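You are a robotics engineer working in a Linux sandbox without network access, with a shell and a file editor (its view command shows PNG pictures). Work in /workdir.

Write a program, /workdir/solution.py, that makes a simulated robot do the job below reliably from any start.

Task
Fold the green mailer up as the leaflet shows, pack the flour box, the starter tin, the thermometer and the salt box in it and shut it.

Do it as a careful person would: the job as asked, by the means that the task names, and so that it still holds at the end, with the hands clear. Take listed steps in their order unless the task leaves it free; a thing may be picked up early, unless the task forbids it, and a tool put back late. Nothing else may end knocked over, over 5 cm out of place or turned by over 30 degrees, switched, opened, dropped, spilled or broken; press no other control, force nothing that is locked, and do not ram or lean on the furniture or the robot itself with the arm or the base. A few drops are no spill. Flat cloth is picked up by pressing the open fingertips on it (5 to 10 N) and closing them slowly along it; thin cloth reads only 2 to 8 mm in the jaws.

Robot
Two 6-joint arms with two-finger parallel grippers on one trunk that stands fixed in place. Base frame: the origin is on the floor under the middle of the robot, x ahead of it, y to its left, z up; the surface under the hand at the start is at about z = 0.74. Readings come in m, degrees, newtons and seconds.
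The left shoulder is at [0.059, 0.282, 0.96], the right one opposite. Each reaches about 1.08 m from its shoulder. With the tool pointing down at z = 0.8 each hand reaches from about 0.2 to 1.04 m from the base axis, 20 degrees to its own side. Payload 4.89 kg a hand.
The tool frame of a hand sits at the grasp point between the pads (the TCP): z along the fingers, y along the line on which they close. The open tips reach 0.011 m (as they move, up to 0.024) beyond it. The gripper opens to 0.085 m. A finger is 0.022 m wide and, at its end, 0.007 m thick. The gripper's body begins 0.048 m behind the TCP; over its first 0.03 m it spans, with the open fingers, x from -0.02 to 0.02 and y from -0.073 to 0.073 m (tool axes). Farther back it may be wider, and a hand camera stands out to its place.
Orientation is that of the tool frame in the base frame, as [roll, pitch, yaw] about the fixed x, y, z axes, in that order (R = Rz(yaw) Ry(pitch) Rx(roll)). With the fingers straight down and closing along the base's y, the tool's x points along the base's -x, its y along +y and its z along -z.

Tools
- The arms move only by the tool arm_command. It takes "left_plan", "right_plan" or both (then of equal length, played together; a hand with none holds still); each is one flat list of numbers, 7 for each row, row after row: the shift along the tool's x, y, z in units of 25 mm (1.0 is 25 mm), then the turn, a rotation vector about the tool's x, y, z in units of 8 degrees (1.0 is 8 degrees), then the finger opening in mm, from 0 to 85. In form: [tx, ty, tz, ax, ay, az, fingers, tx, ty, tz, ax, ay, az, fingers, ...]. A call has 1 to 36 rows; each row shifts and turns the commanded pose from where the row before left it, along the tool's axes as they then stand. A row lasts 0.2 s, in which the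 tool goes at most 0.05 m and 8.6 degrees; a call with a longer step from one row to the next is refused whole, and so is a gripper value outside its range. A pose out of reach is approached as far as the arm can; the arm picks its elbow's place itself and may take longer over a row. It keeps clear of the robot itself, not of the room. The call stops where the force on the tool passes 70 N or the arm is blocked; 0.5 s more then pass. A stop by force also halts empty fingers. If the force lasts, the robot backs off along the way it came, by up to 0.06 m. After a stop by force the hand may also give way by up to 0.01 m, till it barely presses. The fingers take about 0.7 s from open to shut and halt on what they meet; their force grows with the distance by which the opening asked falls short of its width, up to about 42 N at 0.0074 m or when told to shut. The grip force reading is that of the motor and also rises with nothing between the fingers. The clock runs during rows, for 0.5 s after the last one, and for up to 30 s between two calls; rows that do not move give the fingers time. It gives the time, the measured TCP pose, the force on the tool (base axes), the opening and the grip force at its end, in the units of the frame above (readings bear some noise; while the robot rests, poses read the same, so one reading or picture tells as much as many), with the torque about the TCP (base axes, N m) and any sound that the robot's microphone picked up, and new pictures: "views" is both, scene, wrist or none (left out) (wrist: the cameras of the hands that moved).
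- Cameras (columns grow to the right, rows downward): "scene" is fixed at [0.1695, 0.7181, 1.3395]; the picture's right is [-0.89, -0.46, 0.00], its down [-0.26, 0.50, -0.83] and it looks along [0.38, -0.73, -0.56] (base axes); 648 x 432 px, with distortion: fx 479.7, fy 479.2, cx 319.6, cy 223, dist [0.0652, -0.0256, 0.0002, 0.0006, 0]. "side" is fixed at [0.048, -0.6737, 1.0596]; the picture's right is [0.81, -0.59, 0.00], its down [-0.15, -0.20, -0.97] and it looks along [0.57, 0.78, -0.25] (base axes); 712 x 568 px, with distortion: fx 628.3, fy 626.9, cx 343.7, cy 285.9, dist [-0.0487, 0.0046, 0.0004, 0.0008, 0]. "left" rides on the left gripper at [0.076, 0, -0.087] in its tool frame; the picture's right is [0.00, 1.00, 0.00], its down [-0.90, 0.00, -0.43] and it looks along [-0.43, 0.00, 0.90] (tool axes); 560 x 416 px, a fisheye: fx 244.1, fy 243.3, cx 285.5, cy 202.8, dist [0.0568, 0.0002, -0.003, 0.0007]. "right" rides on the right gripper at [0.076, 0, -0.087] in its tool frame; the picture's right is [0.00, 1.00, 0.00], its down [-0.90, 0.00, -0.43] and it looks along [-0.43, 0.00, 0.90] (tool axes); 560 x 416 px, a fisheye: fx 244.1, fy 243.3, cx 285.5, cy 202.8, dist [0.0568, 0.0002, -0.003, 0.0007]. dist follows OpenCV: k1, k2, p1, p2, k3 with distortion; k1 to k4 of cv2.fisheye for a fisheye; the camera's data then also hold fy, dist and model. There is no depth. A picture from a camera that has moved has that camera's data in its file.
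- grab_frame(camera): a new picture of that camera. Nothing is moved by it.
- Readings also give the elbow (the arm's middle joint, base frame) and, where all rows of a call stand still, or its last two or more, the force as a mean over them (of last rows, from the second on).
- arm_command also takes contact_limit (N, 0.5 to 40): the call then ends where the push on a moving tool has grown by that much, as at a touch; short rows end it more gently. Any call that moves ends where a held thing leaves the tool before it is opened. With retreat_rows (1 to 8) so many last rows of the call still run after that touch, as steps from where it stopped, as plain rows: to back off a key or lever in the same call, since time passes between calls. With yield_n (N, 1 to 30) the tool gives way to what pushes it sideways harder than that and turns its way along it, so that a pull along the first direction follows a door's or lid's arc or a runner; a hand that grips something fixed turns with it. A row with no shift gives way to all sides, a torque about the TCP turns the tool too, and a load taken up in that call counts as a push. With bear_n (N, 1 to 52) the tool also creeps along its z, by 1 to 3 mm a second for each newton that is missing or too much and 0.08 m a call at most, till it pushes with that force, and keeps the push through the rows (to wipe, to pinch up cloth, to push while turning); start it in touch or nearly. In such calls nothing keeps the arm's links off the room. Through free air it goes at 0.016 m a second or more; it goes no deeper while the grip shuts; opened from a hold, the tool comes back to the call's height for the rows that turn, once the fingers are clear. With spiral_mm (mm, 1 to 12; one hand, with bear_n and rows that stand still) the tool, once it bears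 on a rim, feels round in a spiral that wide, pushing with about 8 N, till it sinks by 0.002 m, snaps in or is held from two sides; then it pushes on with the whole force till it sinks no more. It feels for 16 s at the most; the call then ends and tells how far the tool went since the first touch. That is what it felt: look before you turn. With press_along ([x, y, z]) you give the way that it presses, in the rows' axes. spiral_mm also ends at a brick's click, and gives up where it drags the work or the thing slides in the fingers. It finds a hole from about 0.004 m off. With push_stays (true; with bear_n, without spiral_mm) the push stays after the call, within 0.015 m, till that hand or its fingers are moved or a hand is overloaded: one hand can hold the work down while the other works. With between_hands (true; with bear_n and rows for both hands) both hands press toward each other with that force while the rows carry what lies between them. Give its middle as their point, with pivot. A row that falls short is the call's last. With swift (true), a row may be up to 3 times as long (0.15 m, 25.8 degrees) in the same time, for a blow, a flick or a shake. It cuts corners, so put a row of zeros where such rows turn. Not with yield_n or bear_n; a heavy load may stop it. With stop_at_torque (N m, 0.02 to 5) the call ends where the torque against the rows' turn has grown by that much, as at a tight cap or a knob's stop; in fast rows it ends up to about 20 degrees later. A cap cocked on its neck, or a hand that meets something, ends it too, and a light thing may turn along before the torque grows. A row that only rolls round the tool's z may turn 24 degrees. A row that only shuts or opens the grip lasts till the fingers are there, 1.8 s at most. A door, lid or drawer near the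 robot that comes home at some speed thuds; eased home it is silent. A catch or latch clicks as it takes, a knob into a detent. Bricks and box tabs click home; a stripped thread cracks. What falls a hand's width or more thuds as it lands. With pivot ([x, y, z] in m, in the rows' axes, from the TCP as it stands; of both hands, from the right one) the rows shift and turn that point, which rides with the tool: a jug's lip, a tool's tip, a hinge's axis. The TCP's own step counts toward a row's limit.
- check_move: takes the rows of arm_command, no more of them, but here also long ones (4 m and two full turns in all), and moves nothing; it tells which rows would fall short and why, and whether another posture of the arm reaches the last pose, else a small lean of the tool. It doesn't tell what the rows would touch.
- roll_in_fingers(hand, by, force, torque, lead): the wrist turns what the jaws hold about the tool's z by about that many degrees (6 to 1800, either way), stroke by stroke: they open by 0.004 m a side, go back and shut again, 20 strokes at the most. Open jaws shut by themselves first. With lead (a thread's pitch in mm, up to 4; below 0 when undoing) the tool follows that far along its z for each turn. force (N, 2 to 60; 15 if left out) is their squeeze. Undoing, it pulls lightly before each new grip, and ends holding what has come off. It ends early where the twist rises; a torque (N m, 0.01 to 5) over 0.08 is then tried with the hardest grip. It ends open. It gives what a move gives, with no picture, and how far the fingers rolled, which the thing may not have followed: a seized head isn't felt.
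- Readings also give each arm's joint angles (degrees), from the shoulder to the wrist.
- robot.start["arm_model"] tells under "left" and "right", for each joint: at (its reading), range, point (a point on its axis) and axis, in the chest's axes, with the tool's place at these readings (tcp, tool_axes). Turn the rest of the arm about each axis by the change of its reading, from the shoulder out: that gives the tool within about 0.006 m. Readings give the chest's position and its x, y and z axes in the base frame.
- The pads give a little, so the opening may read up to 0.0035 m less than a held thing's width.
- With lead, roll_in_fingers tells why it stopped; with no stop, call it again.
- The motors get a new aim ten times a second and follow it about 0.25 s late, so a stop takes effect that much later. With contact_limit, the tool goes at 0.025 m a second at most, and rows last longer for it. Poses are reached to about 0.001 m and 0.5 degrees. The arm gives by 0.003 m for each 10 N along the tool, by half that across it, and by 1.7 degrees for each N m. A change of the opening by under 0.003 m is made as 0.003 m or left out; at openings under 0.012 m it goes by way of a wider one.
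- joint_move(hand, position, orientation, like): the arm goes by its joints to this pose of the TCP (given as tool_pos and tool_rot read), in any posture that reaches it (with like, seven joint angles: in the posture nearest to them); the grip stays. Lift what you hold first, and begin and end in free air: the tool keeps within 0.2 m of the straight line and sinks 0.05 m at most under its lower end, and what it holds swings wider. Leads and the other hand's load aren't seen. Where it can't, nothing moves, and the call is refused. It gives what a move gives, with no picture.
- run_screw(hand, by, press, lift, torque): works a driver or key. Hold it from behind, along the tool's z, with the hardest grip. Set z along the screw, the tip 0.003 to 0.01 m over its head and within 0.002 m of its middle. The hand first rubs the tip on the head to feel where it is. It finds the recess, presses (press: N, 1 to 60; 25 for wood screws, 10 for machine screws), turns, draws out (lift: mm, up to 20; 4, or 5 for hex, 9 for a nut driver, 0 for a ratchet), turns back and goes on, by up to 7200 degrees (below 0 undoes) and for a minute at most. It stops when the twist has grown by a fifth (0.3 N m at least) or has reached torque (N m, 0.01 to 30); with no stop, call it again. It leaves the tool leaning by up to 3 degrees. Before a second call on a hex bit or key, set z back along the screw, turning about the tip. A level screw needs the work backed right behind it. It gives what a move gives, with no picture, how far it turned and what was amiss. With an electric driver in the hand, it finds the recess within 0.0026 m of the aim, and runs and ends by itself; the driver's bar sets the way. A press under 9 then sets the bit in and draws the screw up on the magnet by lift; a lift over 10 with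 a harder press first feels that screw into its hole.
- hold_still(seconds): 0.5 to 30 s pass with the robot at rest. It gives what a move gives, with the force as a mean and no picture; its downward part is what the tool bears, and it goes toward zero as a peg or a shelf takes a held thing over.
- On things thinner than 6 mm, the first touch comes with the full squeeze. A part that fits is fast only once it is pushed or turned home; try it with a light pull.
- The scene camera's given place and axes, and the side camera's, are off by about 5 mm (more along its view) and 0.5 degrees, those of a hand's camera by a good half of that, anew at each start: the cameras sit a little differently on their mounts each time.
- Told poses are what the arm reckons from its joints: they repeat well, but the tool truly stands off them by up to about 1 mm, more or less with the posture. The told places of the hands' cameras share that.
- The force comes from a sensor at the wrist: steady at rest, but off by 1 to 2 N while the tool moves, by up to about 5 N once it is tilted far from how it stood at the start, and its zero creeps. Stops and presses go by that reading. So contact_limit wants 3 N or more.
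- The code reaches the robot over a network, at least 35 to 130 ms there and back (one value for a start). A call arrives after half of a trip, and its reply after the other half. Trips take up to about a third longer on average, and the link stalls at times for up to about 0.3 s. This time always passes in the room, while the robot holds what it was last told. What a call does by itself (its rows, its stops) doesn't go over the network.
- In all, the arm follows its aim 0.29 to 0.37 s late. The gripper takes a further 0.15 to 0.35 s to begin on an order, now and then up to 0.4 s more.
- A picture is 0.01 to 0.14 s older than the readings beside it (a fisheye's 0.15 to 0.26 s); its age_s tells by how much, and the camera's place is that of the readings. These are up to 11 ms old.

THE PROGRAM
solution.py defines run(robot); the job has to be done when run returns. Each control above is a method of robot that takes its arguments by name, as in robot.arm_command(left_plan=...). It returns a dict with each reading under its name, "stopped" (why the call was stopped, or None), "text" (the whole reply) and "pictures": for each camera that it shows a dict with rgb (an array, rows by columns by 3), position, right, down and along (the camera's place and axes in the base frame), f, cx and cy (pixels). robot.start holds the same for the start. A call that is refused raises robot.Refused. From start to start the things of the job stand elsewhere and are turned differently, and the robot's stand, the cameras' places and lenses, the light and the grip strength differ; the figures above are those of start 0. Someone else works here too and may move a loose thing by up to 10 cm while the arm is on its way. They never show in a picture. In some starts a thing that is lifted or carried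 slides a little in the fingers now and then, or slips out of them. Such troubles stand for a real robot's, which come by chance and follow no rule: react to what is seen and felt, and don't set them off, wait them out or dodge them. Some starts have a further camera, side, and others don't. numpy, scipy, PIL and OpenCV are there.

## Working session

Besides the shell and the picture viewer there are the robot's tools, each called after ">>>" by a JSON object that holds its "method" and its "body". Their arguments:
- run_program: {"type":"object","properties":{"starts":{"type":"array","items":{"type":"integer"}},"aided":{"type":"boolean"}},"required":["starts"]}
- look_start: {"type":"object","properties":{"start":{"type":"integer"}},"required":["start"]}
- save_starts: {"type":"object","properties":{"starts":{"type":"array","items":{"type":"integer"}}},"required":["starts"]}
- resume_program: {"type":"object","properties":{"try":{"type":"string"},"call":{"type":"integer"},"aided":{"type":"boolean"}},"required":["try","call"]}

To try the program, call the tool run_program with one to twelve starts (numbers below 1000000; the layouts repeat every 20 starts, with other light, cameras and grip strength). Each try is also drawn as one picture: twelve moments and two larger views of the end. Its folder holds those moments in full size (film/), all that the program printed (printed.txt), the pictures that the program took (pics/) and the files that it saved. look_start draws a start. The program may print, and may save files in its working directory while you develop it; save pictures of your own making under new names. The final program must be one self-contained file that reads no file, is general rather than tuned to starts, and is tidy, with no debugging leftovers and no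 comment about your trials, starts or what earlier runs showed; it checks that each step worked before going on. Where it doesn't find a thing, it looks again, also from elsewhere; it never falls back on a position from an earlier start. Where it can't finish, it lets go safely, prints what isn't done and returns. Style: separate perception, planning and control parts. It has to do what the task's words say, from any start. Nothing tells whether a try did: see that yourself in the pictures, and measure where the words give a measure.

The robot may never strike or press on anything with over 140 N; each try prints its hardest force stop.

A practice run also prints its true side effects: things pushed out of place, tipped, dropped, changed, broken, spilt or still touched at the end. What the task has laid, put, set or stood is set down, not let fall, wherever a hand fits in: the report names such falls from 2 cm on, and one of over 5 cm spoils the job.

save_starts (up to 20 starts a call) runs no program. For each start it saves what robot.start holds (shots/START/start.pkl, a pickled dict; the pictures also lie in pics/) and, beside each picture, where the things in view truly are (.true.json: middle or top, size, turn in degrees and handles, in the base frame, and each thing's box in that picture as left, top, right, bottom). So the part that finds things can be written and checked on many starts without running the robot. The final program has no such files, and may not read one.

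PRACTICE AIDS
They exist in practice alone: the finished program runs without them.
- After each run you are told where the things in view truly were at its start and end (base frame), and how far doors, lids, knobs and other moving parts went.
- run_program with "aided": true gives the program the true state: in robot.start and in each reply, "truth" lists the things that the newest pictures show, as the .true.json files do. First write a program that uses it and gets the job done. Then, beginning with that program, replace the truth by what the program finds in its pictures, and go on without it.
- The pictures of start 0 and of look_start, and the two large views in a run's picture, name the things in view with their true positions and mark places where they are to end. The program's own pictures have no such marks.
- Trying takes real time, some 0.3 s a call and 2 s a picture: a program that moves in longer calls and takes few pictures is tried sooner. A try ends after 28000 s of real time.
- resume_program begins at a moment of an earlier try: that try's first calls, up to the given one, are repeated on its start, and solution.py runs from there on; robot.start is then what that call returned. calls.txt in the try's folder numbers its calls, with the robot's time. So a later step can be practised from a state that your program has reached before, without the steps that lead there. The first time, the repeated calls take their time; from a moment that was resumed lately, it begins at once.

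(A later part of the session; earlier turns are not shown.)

```bash
cd /workdir && cat src/geo.py && cat src/control.py
```

```text
"""Folds the green mailer, packs the four things in it and shuts it.

Lengths are in millimetres and angles in degrees. A pose is (TCP, rotation, opening). A side is 1 (left) or -1 (right).
The mailer's frame has its origin on the table under the middle of the base, x toward the lid and z up.
"""
import copy
import re
from collections import namedtuple
from contextlib import suppress

import cv2
import numpy as np
from scipy.spatial import cKDTree
from scipy.spatial.transform import Rotation

HAND = {1: 'left', -1: 'right'}
UP = np.array([0.0, 0.0, 1.0])
TABLE = 740.0


# ---------------------------------------------------------------- geometry

def V(*values):
    return np.array(values, float)


def unit(v):
    return np.asarray(v, float) / np.linalg.norm(v)


def sin(degrees):
    return np.sin(np.radians(degrees))


def cos(degrees):
    return np.cos(np.radians(degrees))


def turn(*vector):
    """Rotation matrix of a rotation vector in degrees."""
    return cv2.Rodrigues(np.radians(V(*vector)))[0]


def rotation_vector(R):
    return Rotation.from_matrix(R).as_rotvec(degrees=True)


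def attitude(spin=0, lean_x=0, lean_y=0):
    """Fingers down, spun about the vertical, then with the wrist leaning toward +x and +y."""
    return turn(-lean_y, lean_x, 0) @ turn(0, 0, spin) @ np.diag([-1.0, 1.0, -1.0])


def tip_length(gap):
    """How far the fingertips reach beyond the TCP at this opening."""
    return np.sqrt(57.5 ** 2 - (gap / 2 - 6) ** 2) - 33


def tip_at(point, R, gap, x=0, y=0):
    """Pose (TCP, rotation, opening) that puts the point (x, y) of the fingertips' plane at `point`."""
    return np.asarray(point, float) - R @ V(x, y, tip_length(gap)), R, gap


def shifted(pose, x=0, y=0, z=0):
    return pose[0] + V(x, y, z), pose[1], pose[2]


def backed(pose, distance):
    """The pose drawn back along the fingers."""
    return pose[0] - pose[1][:, 2] * distance, pose[1], pose[2]


def opened(pose, gap):
    return pose[0], pose[1], gap


def separation(a, b):
    """The distance and the angle between two poses."""
    return V(np.linalg.norm(b[0] - a[0]), np.linalg.norm(rotation_vector(a[1].T @ b[1])))


def outline_points(polygon, spacing):
    polygon = np.asarray(polygon, float)
    return np.vstack([np.linspace(a, b, int(np.linalg.norm(b - a) / spacing) + 2)[:-1]
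                      for a, b in zip(polygon, np.roll(polygon, -1, 0))])


def finger_parts(gap, side):
    """Surface points of one finger, of its outer link and of its inner link, in the tool frame."""
    g, z = gap / 2, tip_length(gap)
    knuckle = np.interp(gap, [0, 85], [61, 73])
    parts = [(11, 1.5, [(g, z), (g + 7, z), (g + 7, z - 6), (g + 14, z - 12), (g + 14, z - 37), (g, z - 37)]),
             (14, 4, [(g, z - 37), (g + 14, z - 30), (g + 31, z - 48), (knuckle, -62), (knuckle - 5, -80), (35, -85)]),
             (19, 4, [(g + 2, z - 42), (g + 12, z - 42), (19, -77), (7, -77)])]
    return [np.vstack([np.c_[np.full(len(p), x), side * p[:, 0], p[:, 1]] for x in (-half, 0, half)])
            for half, spacing, polygon in parts for p in [outline_points(polygon, spacing)]]


def finger_points(gap, sides=(1, -1)):
    return np.vstack([part for side in sides for part in finger_parts(gap, side)])


def body_points():
    """Surface points of the gripper's body, the wrist and the camera in the tool frame."""
    ring = np.array([(cos(a), sin(a)) for a in range(0, 360, 15)])
    shells = [(28, -66), (38, -78)] + [(40, z) for z in range(-90, -150, -12)] + [(45, z) for z in range(-150, -300, -15)]
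    camera = [(x, y, z) for x in (45, 70, 95) for y in (-22, 0, 22) for z in (-80, -100, -120)]
    plug = [(-65, y, z) for y in (-15, 15) for z in (-75, -105)]
    palm = [(x, y, -48) for x in (-20, 20) for y in (-26, 0, 26)]
    return np.vstack([np.c_[r * ring, np.full(len(ring), z)] for r, z in shells] + [camera, plug, palm])


BODY = body_points()


def hand_points(pose):
    p, R, gap = pose
    return p + np.vstack([finger_points(gap), BODY]) @ R.T


CARD = 3.0


def mailer_panels():
    """name: (parent, point of the crease, direction away from the crease, outline), as the blank lies flat."""
    def box(x0, x1, y0, y1):
        return [(x0, y0), (x1, y0), (x1, y1), (x0, y1)]
    notch = [(-112.5 + 10.7 * sin(a), 11 * cos(a)) for a in range(0, 181, 30)]
    tuck = [(217.5, 77.5)] + [(248 + 21.5 * sin(a), 56 + 21.5 * cos(a)) for a in range(0, 91, 15)]
    ear = [(58, 92), (58, 136), (62, 140), (94.5, 140), (108.5, 117), (110.2, 92)]
    wing = [(115, 82.5), (116.3, 92), (119.5, 99), (127, 108.3), (137.5, 117.6), (160, 131.3), (193.8, 131.3), (212, 82.5)]
    panels = {
        'base': (None, (54.3, 0), (-1, 0), box(-54.3, 54.3, -94, 94)),
        'front': ('base', (-54.3, 0), (-1, 0), [(-54.3, -92), (-54.3, 92), (-112.5, 92)] + notch + [(-112.5, -92)]),
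        'back': ('base', (54.3, 0), (1, 0), box(54.3, 112.5, -92, 92)),
        'lid': ('back', (112.5, 0), (1, 0), box(112.5, 217.5, -82.5, 82.5)),
        'tuck': ('lid', (217.5, 0), (1, 0), tuck + [(x, -y) for x, y in tuck[::-1]])}
    for side, tag in HAND.items():
        for name, parent, y, outline in (
                ('front ear', 'front', 92, [(-x, y) for x, y in ear]),
                ('back ear', 'back', 92, ear),
                ('wing', 'lid', 82.5, wing),
                ('outer', 'base', 94, box(-55.3, 55.3, 94, 152.7)),
                ('top', tag + ' outer', 151.2, box(-51.5, 51.5, 151.2, 158.7)),
                ('inner', tag + ' top', 158.7, [(-51, 158.7), (51, 158.7), (48.4, 214.5), (-48.4, 214.5)])):
            panels[f'{tag} {name}'] = (parent, (0, side * y), (0, side), [(a, side * b) for a, b in outline])
    return panels


PANELS = mailer_panels()
BUILT = {'front': 90, 'back': 90, **{f'{tag} {name}': 90 for tag in HAND.values()
                                     for name in ('front ear', 'back ear', 'outer', 'top', 'inner')}}

# Each thing goes into the mailer on its `side`, `offset` from the middle and `level` above the base.
# `tilt` leans the hand away from the side wall while it sets the thing down.
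Item = namedtuple('Item', 'name colour length width height round side offset level tilt')
ITEMS = (Item('flour box', 'blue', 70, 46, 17, False, 1, 33, 0, 7),
         Item('starter tin', 'white', 51, 51, 18, True, 1, 36, 17, 4),
         Item('thermometer', 'red', 48, 48, 17, False, -1, 32, 0, 7),
         Item('salt box', 'white', 55, 38, 17, False, -1, 32, 17, 0))


def panel_frames(angles):
    """For each panel, the (R, t) that takes a point of the flat blank to its place in the mailer's frame."""
    frames = {None: (np.eye(3), np.zeros(3))}
    for name, (parent, crease, away, _) in PANELS.items():
        R, t = frames[parent]
        if angles.get(name):
            fold, crease = turn(*(V(away[1], -away[0], 0) * angles[name])), V(*crease, CARD / 2)
            R, t = R @ fold, t + R @ (crease - fold @ crease)
        frames[name] = R, t
    return frames


def on_panel(name, angles, flat):
    R, t = panel_frames(angles)[name]
    return np.asarray(flat, float) @ R.T + t


def within(polygon, points):
    """Which of the 2-D points lie inside the polygon."""
    a = np.asarray(polygon, float)
    b = np.roll(a, -1, 0)
    x, y = points[:, :1], points[:, 1:2]
    crossing = (a[:, 1] > y) != (b[:, 1] > y)
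    return (crossing & (x < a[:, 0] + (y - a[:, 1]) * (b[:, 0] - a[:, 0]) / (b[:, 1] - a[:, 1] + 1e-9))).sum(1) % 2 == 1


def behind(names, angles, spot, R, gap=0, side=0, extra=0):
    """Pose in which a finger (side 0: both), aimed at this spot of the flat blank, just touches the panels' outside."""
    names = [names] if isinstance(names, str) else names
    Q, t = panel_frames(angles)[names[0]]
    pose = tip_at(Q @ V(*spot, 0) + t, R, gap, y=side * (gap / 2 + 3.5))
    fingers = finger_points(gap, (side,) if side else (1, -1))
    flat = (pose[0] + fingers @ R.T - t) @ Q
    depth = flat[np.any([within(PANELS[name][3], flat) for name in names], 0), 2]
    return pose[0] - Q[:, 2] * ((depth.max() if len(depth) else 0) - extra), R, gap


# ---------------------------------------------------------------- control

class Failed(Exception):
    """A step did not go as planned."""


# A thing in a hand, and the pose in the base frame in which it was taken.
Load = namedtuple('Load', 'side item taken')


class Hands:
    """Moves the arms through poses in the base frame and reads their sensors."""

    def __init__(self, robot):
        self.robot, self.reply = robot, robot.start
        self.aim = {side: self.pose(side) for side in HAND}
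        self.eyes = {side: Eye(robot.start['pictures'][hand]) for side, hand in HAND.items()}
        self.bearing, self.load, self.clicks = None, None, 0

    def call(self, tool, **arguments):
        try:
            self.reply = getattr(self.robot, tool)(**arguments)
        except self.robot.Refused as refusal:
            raise Failed(f'the robot refused a move: {refusal}')
        self.clicks += sum(line.count('click') for line in self.reply['text'].splitlines() if line.startswith('heard'))

    def pose(self, side):
        position, angles, opening = (self.reply[f'{HAND[side]}_{name}'] for name in ('tool_pos', 'tool_rot', 'opening'))
        return V(*position) * 1000, Rotation.from_euler('xyz', angles, degrees=True).as_matrix(), min(opening * 1000, 85)

    def force(self, side):
        return V(*self.reply[f'{HAND[side]}_contact_force'])

    def grips(self, side, width, tolerance):
        return abs(self.pose(side)[2] - width) < tolerance and self.reply[f'{HAND[side]}_gripper_force'] > 6

    def rest(self, seconds=0.5):
        self.call('hold_still', seconds=seconds)

    def adopt(self, side):
        """Takes the measured pose for the commanded one."""
        self.aim[side] = *self.pose(side)[:2], self.aim[side][2]

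    def settle(self):
        """Lets the free hands come to rest, and takes up any drift between their commanded and measured poses."""
        self.rest()
        for side in HAND:
            if side != self.bearing and max(separation(self.aim[side], self.pose(side)) / (2.2, 1.5)) > 1:
                self.adopt(side)

    def view(self, side, picture=None):
        picture = picture or self.robot.grab_frame(camera=HAND[side])['pictures'][HAND[side]]
        return View(picture, self.eyes[side], self.pose(side), self.pose(-side))

    def plans(self, paths):
        """The arguments that ask the robot for these paths."""
        def rows(path):
            return [float(number) for (p, R, _), (q, Q, gap) in zip(path, path[1:])
                    for number in (*((q - p) @ R / 25), *(rotation_vector(R.T @ Q) / 8), np.clip(gap, 0, 85))]
        return {f'{HAND[side]}_plan': rows([self.aim[side], *path]) for side, path in paths.items()}

    def reaches(self, side, path):
        return 'short' not in self.robot.check_move(**self.plans({side: path}))['text']

    def move(self, paths, step=40, **options):
        """Takes each hand through its list of poses, in time with the other; tells whether a touch ended the move."""
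        paths = in_rows(self.aim, paths, step)
        for _ in range(40):
            before = dict(self.aim)
            self.call('arm_command', **self.plans({side: path[:36] for side, path in paths.items()}), **options)
            self.aim.update({side: path[:36][-1] for side, path in paths.items()})
            stop, short = self.reply['stopped'], 'out of reach' in self.reply['text']
            for side in HAND if stop else paths if short else ():
                self.adopt(side)
            if self.load and not self.grips(self.load.side, self.load.item.width, 4):
                self.load = None
                raise Failed('the thing left the fingers')
            if short:
                raise Failed('a pose is out of reach')
            if stop and 'left the tool' not in stop:
                if 'contact_limit' in options:
                    return True
                raise Failed(f'the arm was stopped: {stop}')
            paths = {side: path[int(re.search(r'row (\d+)', stop)[1]) - 1 if stop else 36:] for side, path in paths.items()}
            if not all(paths.values()):
                return False
            if stop:
                held = {side: [before[side]] for side in HAND if side not in paths and side != self.bearing}
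                paths = in_rows(self.aim, {**held, **paths}, step)
        raise Failed('the arm keeps being stopped')

    def bear(self, side, force):
        """Presses straight down from where the hand is, and keeps that up until the hand is moved."""
        self.call('arm_command', **self.plans({side: [self.aim[side]] * 6}), bear_n=force, push_stays=True,
                  press_along=(-self.aim[side][1][2]).tolist())
        self.adopt(side)
        self.bearing = side
        if self.force(side)[2] < 0.6 * force:
            raise Failed('the hold did not take')


class Job:
    """The steps of the task. The lead hand is the one on whose side the lid lies nearer to the robot."""

    def __init__(self, robot):
        self.hands, self.mailer = Hands(robot), Mailer(560, 0, 0)
        self.lead, self.views, self.things, self.pinching, self.taken_over_wall, self.done = 1, [], {}, set(), set(), set()

    # ---- moving about

    def move(self, paths, **options):
        return self.hands.move({side: [self.mailer.to_base(pose) for pose in path] for side, path in paths.items()}, **options)

    def go(self, side, *poses, **options):
        return self.move({side: poses}, **options)

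    def aim(self, side):
        return self.mailer.from_base(self.hands.aim[side])

    def force(self, side):
        return self.hands.force(side) @ self.mailer.axes

    def approach(self, side, *poses):
        self.go(side, beside(side, poses[0]), *poses)

    def lower(self, side, pose, limit=6):
        if self.go(side, pose, contact_limit=limit):
            raise Failed('something is in the way')

    def withdraw(self, side):
        """Draws a hand that is still at work back along its fingers."""
        pose = self.aim(side)
        if self.hands.bearing == side:
            self.go(side, shifted(pose, z=12), step=4)
            self.hands.bearing = None
        elif side in self.pinching:
            self.go(side, *pause(opened(pose, 26)))
            self.pinching.remove(side)
        pose = self.aim(side)
        if pose[0][2] < 130:
            self.go(side, backed(pose, min(130 - pose[0][2], 90) / max(-pose[1][2, 2], 0.7)))

    def park(self):
        for side in sorted(HAND, key=lambda side: side == self.hands.bearing or side in self.pinching):
            self.withdraw(side)
        paths = {side: [beside(side, self.aim(side)), look_pose(side, self.mailer.place['yaw'])] for side in HAND}
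        if self.hands.load:
            side = self.hands.load.side
            paths[side][1] = opened(paths[side][1], self.aim(side)[2])
        self.move({side: path for side, path in paths.items() if max(separation(self.aim(side), path[-1])) > 4}
< truncated lines 349-409 >
...    before = self.mailer.origin
            if locate(self.views, self.mailer, doubts) < 0.3:
                self.seek(self.views)
            elif np.linalg.norm(self.mailer.origin - before) < 25:
                return
        raise Failed('the mailer does not look as it should')

    def sight(self, view, item, around, span):
        """The item's place and turn in the mailer's frame, sought round a point in that frame; or None."""
        found = find_item(view, item, self.mailer.origin + self.mailer.axes @ around + UP * item.height, span)
        return found and Sighting((found.centre - self.mailer.origin) @ self.mailer.axes, found.yaw - self.mailer.place['yaw'])

    def note_things(self, views):
        for item in ITEMS:
            for view in views:
                found = find_item(view, item, self.mailer.origin + V(90, item.side * 310, item.height), 250)
                if found:
                    self.things[item.name] = found.centre

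    def check_place(self, side):
        """Makes sure, through this hand's camera, that the mailer is still where it was."""
        self.hands.rest()
        if displaced(self.hands.view(side), self.mailer):
            raise Failed('the mailer has been moved')

    # ---- holding

    def press(self, side, pose, force):
        self.approach(side, shifted(pose, z=80), shifted(pose, z=30))
        self.lower(side, shifted(pose, z=5))
        self.hands.bear(side, force)

    def pinch(self, side, pose):
        self.approach(side, backed(pose, 130), backed(pose, 45))
        self.lower(side, pose)
        self.pinching.add(side)
        self.go(side, *pause(opened(pose, 0)) * 2)
        if not self.hands.grips(side, CARD, 2):
            raise Failed('the front wall is not in the jaws')
        self.check_place(-side)

    def fold(self, side, stroke, **angles):
        self.approach(side, *stroke.push)
        self.hands.rest(stroke.dwell)
        self.mailer.angles.update(angles)
        self.go(side, *stroke.leave)

    # ---- folding

    def crease_front(self):
        side = -self.lead
        self.press(self.lead, base_hold(), 34)
        self.check_place(side)
        start = at_front_edge(side, (-7, 0), (-12, 1.3))
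        self.go(side, shifted(start, -20, 20 * side, 70), *pause(shifted(start, z=8)))
        self.go(side, start, step=3)
        self.hands.rest()
        unloaded, depth = self.force(side)[0], EDGE_GIVE
        while True:
            self.go(side, edge_push(side, depth), step=2)
            missing = EDGE_PUSH - (unloaded - self.force(side)[0])
            if missing < 0.7:
                break
            depth += max((missing + 0.3) / STIFFNESS, 0.7)
            if depth > 16:
                raise Failed('the edge of the front wall was not felt')
        handover, lift, way_out = scoop_path(side, depth)
        self.go(side, *handover, step=1.5)
        self.go(side, *lift)
        self.mailer.angles['front'] = 34
        self.go(side, *way_out)

    def crease_back(self):
        holder = self.lead
        self.press(holder, back_hold(holder), 22)
        self.check_place(-holder)
        self.fold(-holder, base_stroke(-holder, self.mailer.angles['front']), base=45, back=45)
        self.withdraw(holder)
        self.hands.settle()
        self.mailer.angles.update(base=0, back=38)
        self.go(holder, *base_down(holder))

    def raise_wall(self, wall, plan):
        self.press(-self.lead, flap_hold(-self.lead), 34)
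        self.check_place(self.lead)
        self.fold(self.lead, plan(self.lead, self.mailer.angles[wall]),
                  **{wall: 95}, **{f'{hand} {wall} ear': -38 for hand in HAND.values()})

    def slide_into_reach(self):
        """Takes the mailer by its front wall and slides it to where both hands can get round it."""
        self.note_things(self.views)
        goal = handier_place(self.mailer, list(self.things.values()))
        if goal is not None:
            side, grip = -self.lead, wall_grip(-self.lead, 0)
            self.pinch(side, opened(grip, 44))
            now = [self.mailer.place[key] for key in ('x', 'y', 'yaw')]
            self.hands.move({side: [Mailer(*place).to_base(grip) for place in np.linspace(now, goal, 16)[1:]]})
            self.mailer.place.update(zip(('x', 'y', 'yaw'), goal))
        self.done.add('slide')

    def fold_ears(self, side):
        self.pinch(-side, wall_grip(-side, 44))
        for wall in ('back', 'front'):
            name = f'{HAND[side]} {wall} ear'
            if self.mailer.angles[name] < 60:
                self.fold(side, ear_stroke(side, wall), **{name: 80})

    def right_back_wall(self):
        self.pinch(-self.lead, wall_grip(-self.lead, 44))
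        self.fold(self.lead, upright_stroke(self.lead, self.mailer.angles['back']), back=91)

    def roll_side_wall(self, side):
        tag = HAND[side]
        angles = [self.mailer.angles[f'{tag} {name}'] for name in ('outer', 'top', 'inner')]
        path = side_wall_path(side, *angles)
        self.pinch(-side, wall_grip(-side, 44))
        if angles[0] < 25:
            *way_in, under = under_side_flap(side)
            self.approach(side, way_in[0])
            self.move({-side: [wall_grip(-side, 0, roll) for roll in (5, 10, 14)], side: way_in})
            self.go(side, under)
            self.go(-side, *(wall_grip(-side, 0, roll) for roll in (10, 5, 0)))
        else:
            self.approach(side, *pause(backed(path[0], 60)))
        self.hands.clicks = 0
        self.go(side, *path)
        self.go(side, astride_side_wall(side, 42, 58), astride_side_wall(side, 42, 22), step=5)
        self.pinching.add(side)
        for _ in range(3):
            self.go(side, *squeeze_path(side))
            if self.hands.grips(side, 10, 3):
                break
        else:
            raise Failed('the side wall does not fold flat')
        shut = self.aim(side)
        self.go(side, shifted(shut, z=-18), step=2)
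        self.go(side, shifted(shut, z=-10), *pause(opened(shifted(shut, z=-10), 30)))
        self.pinching.remove(side)
        self.mailer.angles.update({name: 90 for name in BUILT if name.startswith(tag)})
        top = on_side_wall(side)
        self.go(side, backed(opened(shut, 30), 60), *pause(shifted(top, z=20)) * 2, shifted(top, z=6))
        self.go(side, shifted(top, z=-11), step=2)
        if self.hands.clicks < 2:
            self.go(side, shifted(top, z=-15), step=2)
        self.go(side, shifted(top, z=6), step=4)

    def fold_wing(self, side):
        self.pinch(-side, high_grip(-side, 26))
        self.fold(side, wing_stroke(side), **{f'{HAND[side]} wing': 100})

    def shut_lid(self):
        side = self.lead
        down, crease = lid_down(side, self.mailer.angles['lid'], self.mailer.angles['tuck'])
        self.press(-side, rim_hold(-side), 32)
        self.check_place(side)
        self.approach(side, *down)
        self.go(side, *crease, step=7)
        self.go(side, *tuck_in(side), step=6)
        self.go(side, shifted(on_lid(side), z=55), shifted(on_lid(side), z=20))
        self.go(side, shifted(on_lid(side), z=-4), step=6)
        self.hands.rest(10)
        self.mailer.angles.update(lid=91, tuck=89)
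        self.go(side, shifted(on_lid(side), z=8), step=6)

    # ---- packing

    def sightings(self, side, item):
        """Looks for the item on this hand's side of the table, from one place after another."""
        view = self.views[list(HAND).index(side)]
        for spot in (None, (50, 290), (50, 370), (-70, 330), (50, 460)):
            if spot:
                self.go(side, (V(spot[0], side * spot[1], 260), attitude(0, 20), 85))
                self.hands.rest()
                view = self.hands.view(side)
            found = self.sight(view, item, V(70, side * 320, 0), 260)
            if found:
                yield found, view

    def grasp_yaw(self, side, view, item, found):
        """Of the ways to take the item that the arm reaches, the one with most room and least turning of the hand."""
        period = 30 if item.round else 90 if item.length == item.width else 180

        def cost(yaw):
            room = self.mailer.origin + finger_room(item, found.centre, yaw) @ self.mailer.axes.T
            free = min(clearance(shifted(pick_pose(item, found.centre, yaw), z=z), self.mailer) for z in (0, 55, 110))
            return clutter(view, room) + max(0, 25 - free) / 40 + (yaw / 400) ** 2

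        for yaw in sorted(np.arange((0 if item.round else found.yaw + 150) % period - 150, 151, period), key=cost):
            pose = pick_pose(item, found.centre, yaw)
            if self.hands.reaches(side, [self.mailer.to_base(shifted(pose, z=z)) for z in (110, 0)]):
                return yaw
        raise Failed(f'the {item.name} is out of reach')

    def close_in(self, side, item, found, view):
        """Comes down over a sighting, looking again on the way; gives the grasp, or None if the item isn't there."""
        yaw = self.grasp_yaw(side, view, item, found)
        for height, span in ((110, 25), (55, 8)):
            self.go(side, shifted(pick_pose(item, found.centre, yaw), z=height))
            self.hands.rest()
            view = self.hands.view(side)
            found = self.sight(view, item, found.centre, span)
            if not found:
                self.go(side, shifted(self.aim(side), z=200 - height))
                return None
            if height > 100:
                yaw = self.grasp_yaw(side, view, item, found)
        return pick_pose(item, found.centre, yaw)

    def pick(self, side, item):
        """Takes the item from this hand's side of the table; tells whether it was there."""
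        pose = next(filter(None, (self.close_in(side, item, *sighting) for sighting in self.sightings(side, item))), None)
        if not pose:
            return False
        self.go(side, shifted(pose, z=30))
        self.lower(side, pose)
        self.go(side, *pause(opened(pose, item.width - 5)) * 2)
        if not self.hands.grips(side, item.width, 4):
            self.go(side, *pause(pose))
            raise Failed(f'the {item.name} is not in the jaws')
        self.hands.load = Load(side, item, self.hands.aim[side])
        self.go(side, *carry_path(side, self.aim(side), place_pose(item)))
        return True

    def set_down(self, pose):
        """Lowers the load toward this pose until it touches, and lets go of it."""
        side, item, _ = self.hands.load
        if not self.go(side, shifted(pose, z=-22), contact_limit=3) or self.aim(side)[0][2] > pose[0][2] + 17:
            raise Failed(f'the {item.name} does not come to rest where it should')
        self.hands.load = None
        self.go(side, *pause(opened(self.aim(side), item.width + 5)) * 2)
        self.go(side, shifted(self.aim(side), z=90))

    def pack(self, item):
        if not self.hands.load and not self.pick(item.side, item):
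            if item.name in self.taken_over_wall:
                return self.done.add(item.name)
            if not self.pick(-item.side, item):
                raise Failed(f'the {item.name} is not to be seen')
        side, place = self.hands.load.side, place_pose(item)
        self.go(side, by_wall(side, place, 66))
        self.check_place(-side)
        self.taken_over_wall.add(item.name)
        self.go(side, by_wall(side, place, 106), shifted(place, z=106 - place[0][2]), shifted(place, z=30))
        self.set_down(place)
        self.done.add(item.name)

    def give_up(self):
        """Puts back what a hand still holds and takes both hands clear."""
        with suppress(Failed):
            if self.hands.load:
                taken = self.mailer.from_base(self.hands.load.taken)
                self.approach(self.hands.load.side, shifted(taken, z=110), shifted(taken, z=25))
                self.set_down(taken)
            self.park()

    # ---- the order of things

    def achieve(self, goal, done, action, *doubts):
        """Repeats an action, each time followed by a look, until its goal is reached."""
        trouble = None
        for _ in range(4):
            if done():
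                return
            try:
                trouble = action()
            except Failed as failure:
                trouble = failure
            self.look(*doubts)
        if not done():
            raise Failed(f'could not {goal}' + (f' ({trouble})' if trouble else ''))

    def bend(self, creases, least, action, *doubts):
        self.achieve(f'fold the {" and the ".join(creases)}', lambda: all(self.mailer.angles[name] >= least for name in creases),
                     action, *doubts)

    def build(self):
        def stands(name, low=0, high=110):
            return [{name: angle} for angle in range(low, high, 5)]

        self.bend(['front'], 20, self.crease_front, stands('front'))
        tipped = [{'base': base, 'back': angle} for angle in range(0, 70, 5) for base in (0, angle)]
        self.achieve('crease the back wall', lambda: self.mailer.angles['back'] >= 22 and self.mailer.angles['base'] < 5,
                     self.crease_back, tipped, stands('front'))
        self.bend(['back'], 84, lambda: self.raise_wall('back', back_stroke), stands('back'))
        self.bend(['front'], 80, lambda: self.raise_wall('front', front_stroke), stands('front'))
        self.achieve('slide the mailer into reach', lambda: 'slide' in self.done, self.slide_into_reach)
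        for side in (self.lead, -self.lead):
            ears = [f'{HAND[side]} {wall} ear' for wall in ('back', 'front')]
            self.bend(ears, 60, lambda: self.fold_ears(side), stands('back', 70), *([{ear: -38}, {ear: 80}] for ear in ears))
        self.bend(['back'], 86, self.right_back_wall, stands('back', 70))
        for side in (self.lead, -self.lead):
            outer, top, inner = (f'{HAND[side]} {name}' for name in ('outer', 'top', 'inner'))
            curls = [{outer: a, top: b, inner: c} for a in range(0, 71, 10) for b, c in ((0, 0), (40, 10), (40, 60))]
            self.bend([outer], 85, lambda: self.roll_side_wall(side), curls)

    def fill(self):
        for item in ITEMS:
            self.achieve(f'pack the {item.name}', lambda: item.name in self.done, lambda: self.pack(item))

    def close(self):
        for side in (self.lead, -self.lead):
            wing = f'{HAND[side]} wing'
            self.bend([wing], 80, lambda: self.fold_wing(side), [{wing: angle} for angle in range(0, 71, 10)])
        ajar = [{'lid': lid, 'tuck': tuck} for lid in range(0, 81, 8) for tuck in (0, 25, 55, 80)]
        self.bend(['lid'], 84, self.shut_lid, ajar)


def run(robot):
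    job = Job(robot)
    stages = {'find the mailer': job.find_mailer, 'fold it up': job.build, 'pack it': job.fill, 'shut it': job.close}
    for index, stage in enumerate(stages.values()):
        try:
            stage()
        except Failed as failure:
            print(f'Stopped: {failure}. Not done: {", ".join(list(stages)[index:])}.')
            return job.give_up()
    print('The mailer is folded, packed and shut.')
```

```bash
cd /workdir && sed -n 148,218p src/control.py; cat src/plan.py
```

```text
        paths = {side: [beside(side, self.aim(side)), look_pose(side, self.mailer.place['yaw'])] for side in HAND}
        if self.hands.load:
            side = self.hands.load.side
            paths[side][1] = opened(paths[side][1], self.aim(side)[2])
        self.move({side: path for side, path in paths.items() if max(separation(self.aim(side), path[-1])) > 4}
                  or {self.lead: [self.aim(self.lead)]})
        self.hands.settle()

    # ---- looking

    def find_mailer(self):
        """Finds the flat blank, and from views of it the errors of the cameras' mounts."""
        views = [self.hands.view(side, self.hands.reply['pictures'][hand]) for side, hand in HAND.items()]
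        self.seek(views)
        for _ in range(3):
            self.lead = 1 if self.mailer.place['yaw'] >= 0 else -1
            self.look()
            felt_at = self.mailer.origin
            self.feel_height(-self.lead)
            self.look()
            for view in self.views:
                view.eye.table_colour = table_colour(view, self.mailer)
            views = [self.hands.view(side, view.picture) for side, view in zip(HAND, self.views)]
            for side in HAND:
                self.go(side, overhead_pose(side))
                self.hands.settle()
                views.append(self.hands.view(side))
                self.park()
            if min(fit(views, self.mailer, cameras=True)) > 0.4 and np.linalg.norm(self.mailer.origin - felt_at) < 25:
                self.note_things(views)
                return self.look()
            for eye in self.hands.eyes.values():
                eye.error[:] = 0
        raise Failed('the views of the blank do not agree')

    def feel_height(self, side):
        """Learns the table's height by touching the flat blank."""
        pose = at_front_edge(side, (80, CARD), (80, CARD))
        self.approach(side, shifted(pose, z=70), shifted(pose, z=25))
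        unloaded = self.force(side)[2]
        if not self.go(side, shifted(pose, z=-15), contact_limit=4):
            raise Failed('the blank was not felt')
        self.mailer.place['z'] += self.aim(side)[0][2] - pose[0][2] + (self.force(side)[2] - unloaded) / STIFFNESS

    def seek(self, views):
        """Searches the table for the mailer, in these views and if need be from other places."""
        for x in (None, 450, 650):
            if x:
                self.hands.move({side: [(V(x, side * 220, TABLE + 320), attitude(0, 15), 85)] for side in HAND})
                self.hands.settle()
                views = [self.hands.view(side) for side in HAND]
            self.mailer.place.update(x=560, y=0, yaw=0)
            search(views, self.mailer, 260, 64)
            if max(fit(views, self.mailer)) > 0.35:
                return
        raise Failed('the mailer is not to be seen')

    def look(self, *doubts):
        """Takes the hands clear and brings the mailer's place and angles up to date.

        Each doubt is a list of the ways in which some creases may stand.
        """
        for _ in range(3):
            self.park()
            self.views = [self.hands.view(side) for side in HAND]
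            before = self.mailer.origin
            if locate(self.views, self.mailer, doubts) < 0.3:
                self.seek(self.views)
            elif np.linalg.norm(self.mailer.origin - before) < 25:
                return
        raise Failed('the mailer does not look as it should')


# ---------------------------------------------------------------- planning (all poses in the mailer's frame)

# A fold: the poses that bend the crease, the seconds for which it is held so that it sets, and the way out.
Stroke = namedtuple('Stroke', 'push dwell leave')
WALLS_UP = {'front': 90, 'back': 90}
STIFFNESS = 2.3
EDGE_PUSH = 11
EDGE_GIVE = EDGE_PUSH / STIFFNESS


def pause(pose):
    return [pose] * 3


def in_rows(starts, paths, step):
    """Cuts the hands' paths into equally many rows, none longer than `step` or 8 degrees."""
    rows, now = {side: [] for side in paths}, dict(starts)
    for i in range(max(map(len, paths.values()))):
        goals = {side: path[min(i, len(path) - 1)] for side, path in paths.items()}
        count = int(max(max(separation(now[side], goal) / (step, 8)) for side, goal in goals.items()) + 0.999) or 1
        for side, (q, Q, gap) in goals.items():
            p, R, _ = now[side]
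            rows[side] += [(p + (q - p) * share, R @ turn(*(rotation_vector(R.T @ Q) * share)), gap)
                           for share in np.arange(1, count + 1) / count]
        now.update(goals)
    return rows


def look_pose(side, yaw):
    """Beside and above the mailer; further forward for the hand that the mailer's turn takes away from the robot."""
    return V(30 if side * yaw > -15 else -60, side * 215, 250), attitude(0, 15), 20


def overhead_pose(side):
    """The camera turned inward and looking straight down."""
    return V(20, side * 130, 200), attitude(90 * side, 0, 25 * side), 85


def beside(side, pose):
    """A place on the hand's own side, clear of the mailer however it is folded, turned as for this pose."""
    x, y, z = pose[0]
    return V(np.clip(x, -40, 100) if side * y < 235 else x, side * max(side * y, 235), max(z, 190)), pose[1], pose[2]


def clearance(pose, mailer):
    """How near a hand in this pose comes to the mailer's edges."""
    edges = (mailer.carry(BORDER[0], np.c_[BORDER[1], np.zeros(len(BORDER[1]))]) - mailer.origin) @ mailer.axes
    return cKDTree(edges).query(hand_points(pose))[0].min()


def handier_place(mailer, things):
    """The (x, y, yaw) in the base frame, in easy reach of both arms, to which the mailer can slide past these things."""
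    now = V(*(mailer.place[key] for key in ('x', 'y', 'yaw')))
    outline = cKDTree(BORDER[1])

    def cost(place):
        seen_from_mailer = [(thing[:2] - (x, y)) @ turn(0, 0, yaw)[:2, :2]
                            for x, y, yaw in np.linspace(now, place, 4)[1:] for thing in things]
        crowding = max(0, 48 - outline.query(seen_from_mailer)[0].min()) if things else 0
        return np.sum(np.abs((place - (600, 0, 0)) / (60, 70, 13)) ** 3) + (crowding / 6) ** 2

    places = [V(now[0] + x, now[1] + y, now[2] * share)
              for x in range(-45, 106, 15) for y in range(-80, 81, 20) for share in np.linspace(0, 1, 7)]
    best = min(places, key=cost)
    return best if cost(best) < cost(now) - 1.2 else None


def base_hold():
    return tip_at(V(12, 0, CARD), attitude(0, 22), 85, x=-11)


def back_hold(side):
    return tip_at(V(90, 30 * side, CARD), attitude(-90 * side, 25, 10 * side), 0, x=11, y=7 * side)


def flap_hold(side):
    return tip_at(V(0, side * 185, CARD), attitude(-90 * side, 0, 30 * side), 76, x=11)


def rim_hold(side):
    return tip_at(V(-17, side * 95.5, 60.2), attitude(-90 * side, 0, 20 * side), 43, x=-3.5)


def wall_grip(side, gap, roll=0):
    """The jaws round the front wall, with the mailer rolled about its bottom edge on that hand's side."""
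    p, R, _ = tip_at(V(-54.3, 35 * side, 34), attitude(-90 * side, 0, 32 * side), 0)
    rolled, edge = turn(-side * roll, 0, 0), V(0, 94 * side, 0)
    return edge + rolled @ (p - edge), rolled @ R, gap


def high_grip(side, gap):
    """The jaws round the top of the front wall, clear of the packed things and of a folded wing."""
    return opened(tip_at(V(-54.3, 26 * side, 44), attitude(-90 * side, 0, 12 * side), 0), gap)


def at_front_edge(side, near, far, lean=0):
    """Both fingertips facing the front wall's free edge, each at (distance inside that edge, height over the table)."""
    dx, dz = np.subtract(near, far)
    spread = V(dx, side * np.sqrt(57 ** 2 - dx ** 2 - dz ** 2), dz)
    R = turn(*np.degrees(np.cross((0, side, 0), spread / 57))) @ attitude(0, -lean)
    return tip_at(V(far[0] - 112.5, -side * 28.5, far[1]) + spread / 2, R, 50, x=-11)


def edge_push(side, depth):
    return at_front_edge(side, (depth, -0.3), (depth - 5, 1))


def scoop_path(side, depth):
    """One finger drags the flat front wall's edge up, the other gets in lower and lifts the wall to 75 degrees."""
    def under(angle):
        x, _, z = on_panel('front', {'front': angle}, (-112.5, 0, 0))
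        lean, trailing = np.interp(z, [8, 28], [0, 30]), np.interp(z, [18, 32], [1, 0])
        slope = max(angle, 90 - lean)
        tip = (V(x + 112.5 + depth - EDGE_GIVE, z) + np.interp(z, [25, 60], [6.5, 12]) * V(cos(slope), -sin(slope))
               + np.interp(angle + lean, [50, 90], [EDGE_GIVE, 0]) * V(cos(angle), -sin(angle)))
        return at_front_edge(side, tip + trailing * V(-5, 7.5), tip, lean)

    handover = [at_front_edge(side, (depth + near, 9), (depth + far, 1.5)) for near, far in ((0.5, -5), (-2, 0.35), (-4.5, 0.35))]
    lift = [under(angle) for angle in (*np.linspace(8, 43, 14)[1:], *range(47, 76, 4))]
    back = under(45)
    return handover, lift, [under(65), under(55), back, shifted(back, -15, 0, 10), shifted(back, -25, 40 * side, 90)]


def off_table(pose):
    return backed(pose, max(0, 3 - hand_points(pose)[:, 2].min()) / -pose[1][2, 2])


def base_stroke(side, front):
    """Stands the base up by its creased front wall, which creases the back wall while that is held down."""
    def push(a, bend=5):
        spot = np.interp(a, [0, 30], [-100, -68]), -20 * side
        return off_table(behind('front', {'base': a, 'front': front + bend}, spot, attitude(0, -35, 10 * side)))

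    start = shifted(push(0, -8), -10)
    return Stroke([shifted(start, z=100), *pause(shifted(start, z=20)), *pause(start), *(push(a) for a in range(0, 93, 4))], 3,
                  [*(push(a) for a in range(84, 29, -6)), shifted(push(30), -30, 40 * side, 40)])


def base_down(side):
    """Tips the blank from its back wall on to its base again, drawing it a little away from the leaflet."""
    path = [tip_at(on_panel('base', {'base': a}, (5, 30 * side, CARD + 1)) - (np.interp(a, [25, 50], [10, 0]), 0, 0),
                   back_hold(side)[1], 0) for a in range(72, -1, -6)]
    return [shifted(path[0], 25, 0, 15), *path, *pause(path[-1]), shifted(path[-1], z=60)]


def back_stroke(side, angle):
    """Pushes the lid up and over from behind, slides down it to the back wall and folds that far over."""
    def push(a, distance):
        R = attitude(-90 * side, np.interp(a, [70, 110, 125, 150], [0, 20, 15, 5]), side * np.interp(a, [70, 115], [50, 12]))
        bend = np.interp(distance, [58, 200], [0, 9]) * np.clip((a - angle) / 40, 0, 1)
        panels = 'back' if distance < 58 else ['lid', 'tuck', f'{HAND[side]} wing']
        spot = 54.3 + distance, side * np.interp(a, [80, 115], [56, 0])
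        return behind(panels, {'back': a, 'lid': bend}, spot, R, extra=1.5 * (distance < 100))

    start, end = push(angle - 12, 198), push(124, 48)[0]
    way_in = [shifted(start, -60, 130 * side, 100), *pause(shifted(start, 0, 80 * side))]
    over = [push(a, 198) for a in np.arange(angle - 12, 116, 6)]
    slide = [push(np.interp(distance, [48, 198], [128, 116]), distance) for distance in range(183, 47, -15)]
    way_out = [(end + V(x, y * side, z), attitude(-90 * side, lean_x, lean_y * side), 0)
               for x, y, z, lean_x, lean_y in ((45, 0, 15, 25, 40), (75, 70, 30, 25, 45), (75, 160, 60, 0, 30))]
    return Stroke([*way_in, *over, *slide, *(push(a, 48) for a in range(132, 169, 3))], 12,
                  [*(push(a, 48) for a in range(164, 123, -8)), *way_out])


def front_stroke(side, angle):
    def push(a):
        R = attitude(0, np.interp(a, [20, 90, 150], [-35, -25, -15]), 10 * side)
        return off_table(behind('front', {'front': a}, (-100.3, -20 * side), R, extra=1.5 * (a > 100)))

    start = shifted(push(angle - 8), -10)
    over = [push(a) for a in (*np.arange(angle - 8, 130, 6), *range(132, 169, 3))]
    return Stroke([shifted(start, z=100), *pause(shifted(start, z=20)), *pause(start), *over], 14,
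                  [*(push(a) for a in range(162, 69, -10)), shifted(push(72), -20, 20 * side, 90)])


def ear_stroke(side, wall):
    """Sweeps the ear of the front or back wall from its outside round to the inside of the mailer."""
    name, way = f'{HAND[side]} {wall} ear', 1 if wall == 'back' else -1

    def push(a):
        angles = {'front': 90, 'back': np.interp(a, [30, 130], [92, 80]), name: a}
        lean_x = np.interp(a, [-40, 0, 100], [10, 0, -12] if wall == 'back' else [-20, -10, 0])
        R = attitude(0, lean_x, side * (48 if wall == 'back' else 25))
        return behind(name, angles, (way * 80, side * np.interp(a, [30, 100], [128, 124])), R)

    start = push(-65)
    way_in = [shifted(start, 15 * way, 90 * side, 110), shifted(start, 15 * way, 70 * side, 15), shifted(start, 15 * way)]
    return Stroke([*way_in, *(push(a) for a in range(-65, 156, 10))], 2,
                  [*(push(a) for a in range(143, 70, -12)), backed(shifted(push(71), 0, 5 * side), 100)])


def upright_stroke(side, angle):
    """Nudges a back wall that leans outward upright again, by way of the lid."""
    def push(a):
        return behind(['lid', f'{HAND[side]} wing'], {'back': a}, (150, 95 * side), attitude(0, 10, 45 * side))

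    start = push(angle - 12)
    return Stroke([shifted(start, 0, 120 * side, 40), shifted(start, 0, 80 * side), start,
                   *(push(a) for a in np.linspace(angle - 6, 98, 9))], 1, [*pause(start), shifted(start, 0, 110 * side, 10)])


def under_side_flap(side):
    pose = tip_at(V(-8, 192 * side, 31), attitude(0, -8, 60 * side), 0)
    return [shifted(pose, 0, 40 * side, 100), shifted(pose, 0, 60 * side), pose]


def side_wall_path(side, outer, top, inner):
    """Raises the side wall from these angles and rolls its inner panel over the ears, down to the base."""
    tag = HAND[side]

    def push(a, b, c, distance, lean, gap):
        angles = {**WALLS_UP, f'{tag} outer': a, f'{tag} top': b, f'{tag} inner': c}
        return behind(f'{tag} inner', angles, (-8, side * (158.7 + distance)), attitude(0, -8, side * lean), gap, -side)

    rise = [push(a, max(top, 7), max(inner, 7), 40, np.interp(a, [35, 85], [60, 0]), np.interp(a, [60, 85], [0, 42]))
            for a in np.arange(90, max(outer - 15, 19), -5)[::-1]]
    roll = [push(91, b, max(inner, 12), np.interp(b, [20, 78], [42, 36]), 0, 42) for b in np.arange(78, max(top, 13), -8)[::-1]]
    return rise + pause(rise[-1]) + roll


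def astride_side_wall(side, gap, height):
    """One finger just outside the side wall and the other inside it, with their tips at this height."""
    return tip_at(V(-8, side * (np.interp(gap, [10, 18], [95.5, 96.5]) - gap / 2), height), attitude(0, -8), gap)


def squeeze_path(side):
    """Swings the inner panel against the ears, rising meanwhile so that its tabs can ride over the base."""
    path = [astride_side_wall(side, gap, height) for gap, height in
            ((36, 17), (31, 15), (27, 16.5), (23, 19.5), (19, 22.5), (15, 25.5), (11, 28)) for _ in range(2)]
    return path + pause(opened(path[-1], 0)) * 2


def on_side_wall(side):
    return tip_at(V(-7, 90 * side, 60), attitude(0, -14), 0, x=11)


def wing_stroke(side):
    name = f'{HAND[side]} wing'

    def push(a):
        angles = {**BUILT, 'lid': 9 * cos(a) * np.clip(a / 15, 0, 1), name: a}
        return behind(name, angles, (164.5, side * 121.5), attitude(0, np.interp(a, [0, 100], [0, -12]), 48 * side))

    start = push(-15)
    way_in = [shifted(start, 10, 90 * side, 70), shifted(start, 10, 50 * side), start]
    return Stroke([*way_in, *(push(a) for a in range(-10, 171, 10))], 18,
                  [*(push(a) for a in range(163, 66, -12)), backed(shifted(push(67), 0, 5 * side), 80)])


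def pick_pose(item, centre, yaw):
    """The open jaws across the item, their tips a little above the table."""
    return opened(tip_at(V(*centre[:2], 6), turn(0, 0, yaw) @ attitude(0, -14), item.width), item.width + 22)


def finger_room(item, centre, yaw):
    """The places, level with the item's top, through which the open fingers come down."""
    grid = [(x, side * (item.width / 2 + y), 0) for side in HAND for x in range(-15, 16, 5) for y in range(12, 33, 4)]
    return V(*centre[:2], item.height) + np.array(grid) @ turn(0, 0, yaw).T


def place_pose(item):
    R = turn(item.side * item.tilt, 0, 0) @ attitude(0, -14)
    tips = V(0, item.side * item.offset, CARD + item.level + 6 + item.width / 2 * sin(item.tilt))
    return opened(tip_at(tips, R, item.width), item.width - 5)


def carry_path(side, pick, place):
    """From the table round the standing lid to the side of the mailer, low over the other things."""
    (x, y, _), R, gap = pick
    y = side * max(side * y, 260)
    return [shifted(pick, z=38), (V(x, y, 66), R, gap), (V(-10, y, 66), place[1], gap), by_wall(side, place, 66)]


def by_wall(side, place, height):
    return V(-10, side * 200, height), *place[1:]


def lid_down(side, lid, tuck):
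    """Brings the lid down by its tuck flap, goes over the flap's edge and draws that up and in, which creases the flap."""
    def on_flap(a):
        angles = {**BUILT, 'lid': a, 'tuck': max(tuck, np.clip(a / 5, 0, 3))}
        spot = 217.5 + np.interp(a, [64, 86], [30, 46]), 8 * side
        return behind('tuck', angles, spot, attitude(0, np.interp(a, [10, 50], [15, 0])), 30)

    def at_edge(x, z, lean):
        return backed(tip_at(V(x, 8 * side, z), attitude(0, lean), 30, x=-11), -14)

    down = [on_flap(a) for a in np.arange(86, lid - 16, -6)[::-1]]
    draw = [at_edge(*spot) for spot in ((-88, 32, 0), (-84, 44, 0), (-77, 57, 0), (-67, 70, -3), (-56, 80, -6), (-40, 84, -14))]
    way_in = [shifted(down[0], 15, 150 * side, 10), shifted(down[0], 15, 0, 10)]
    way_out = [shifted(draw[-1], x, 0, z) for x, z in ((-25, 5), (-50, 30), (-50, 75))]
    return way_in + down, pause(draw[0]) + draw[1:] + pause(draw[-1]) + way_out


def tuck_in(side):
    """Curls the creased tuck flap under with a fingertip and drags it down inside the front wall."""
    spots = ((-60, 158, -35), (-60, 143, -35), (-65, 120, -35), (-62, 103, -33), (-55, 97, -30), (-47, 96, -27),
             (-39.5, 95, -25), *[(-33.5, 92, -25)] * 3, (-36.5, 83, -22), (-38.5, 74, -20), *[(-40.5, 66.5, -18)] * 3)
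    path = [tip_at(V(x, 8 * side, z), attitude(0, lean), 30, x=-11) for x, z, lean in spots]
    return path + [shifted(path[-1], -12, 0, 3), shifted(path[-1], -12, 0, 55)]


def on_lid(side):
    return tip_at(V(-36, 8 * side, 61.2), attitude(0, -10), 30, x=11)
```

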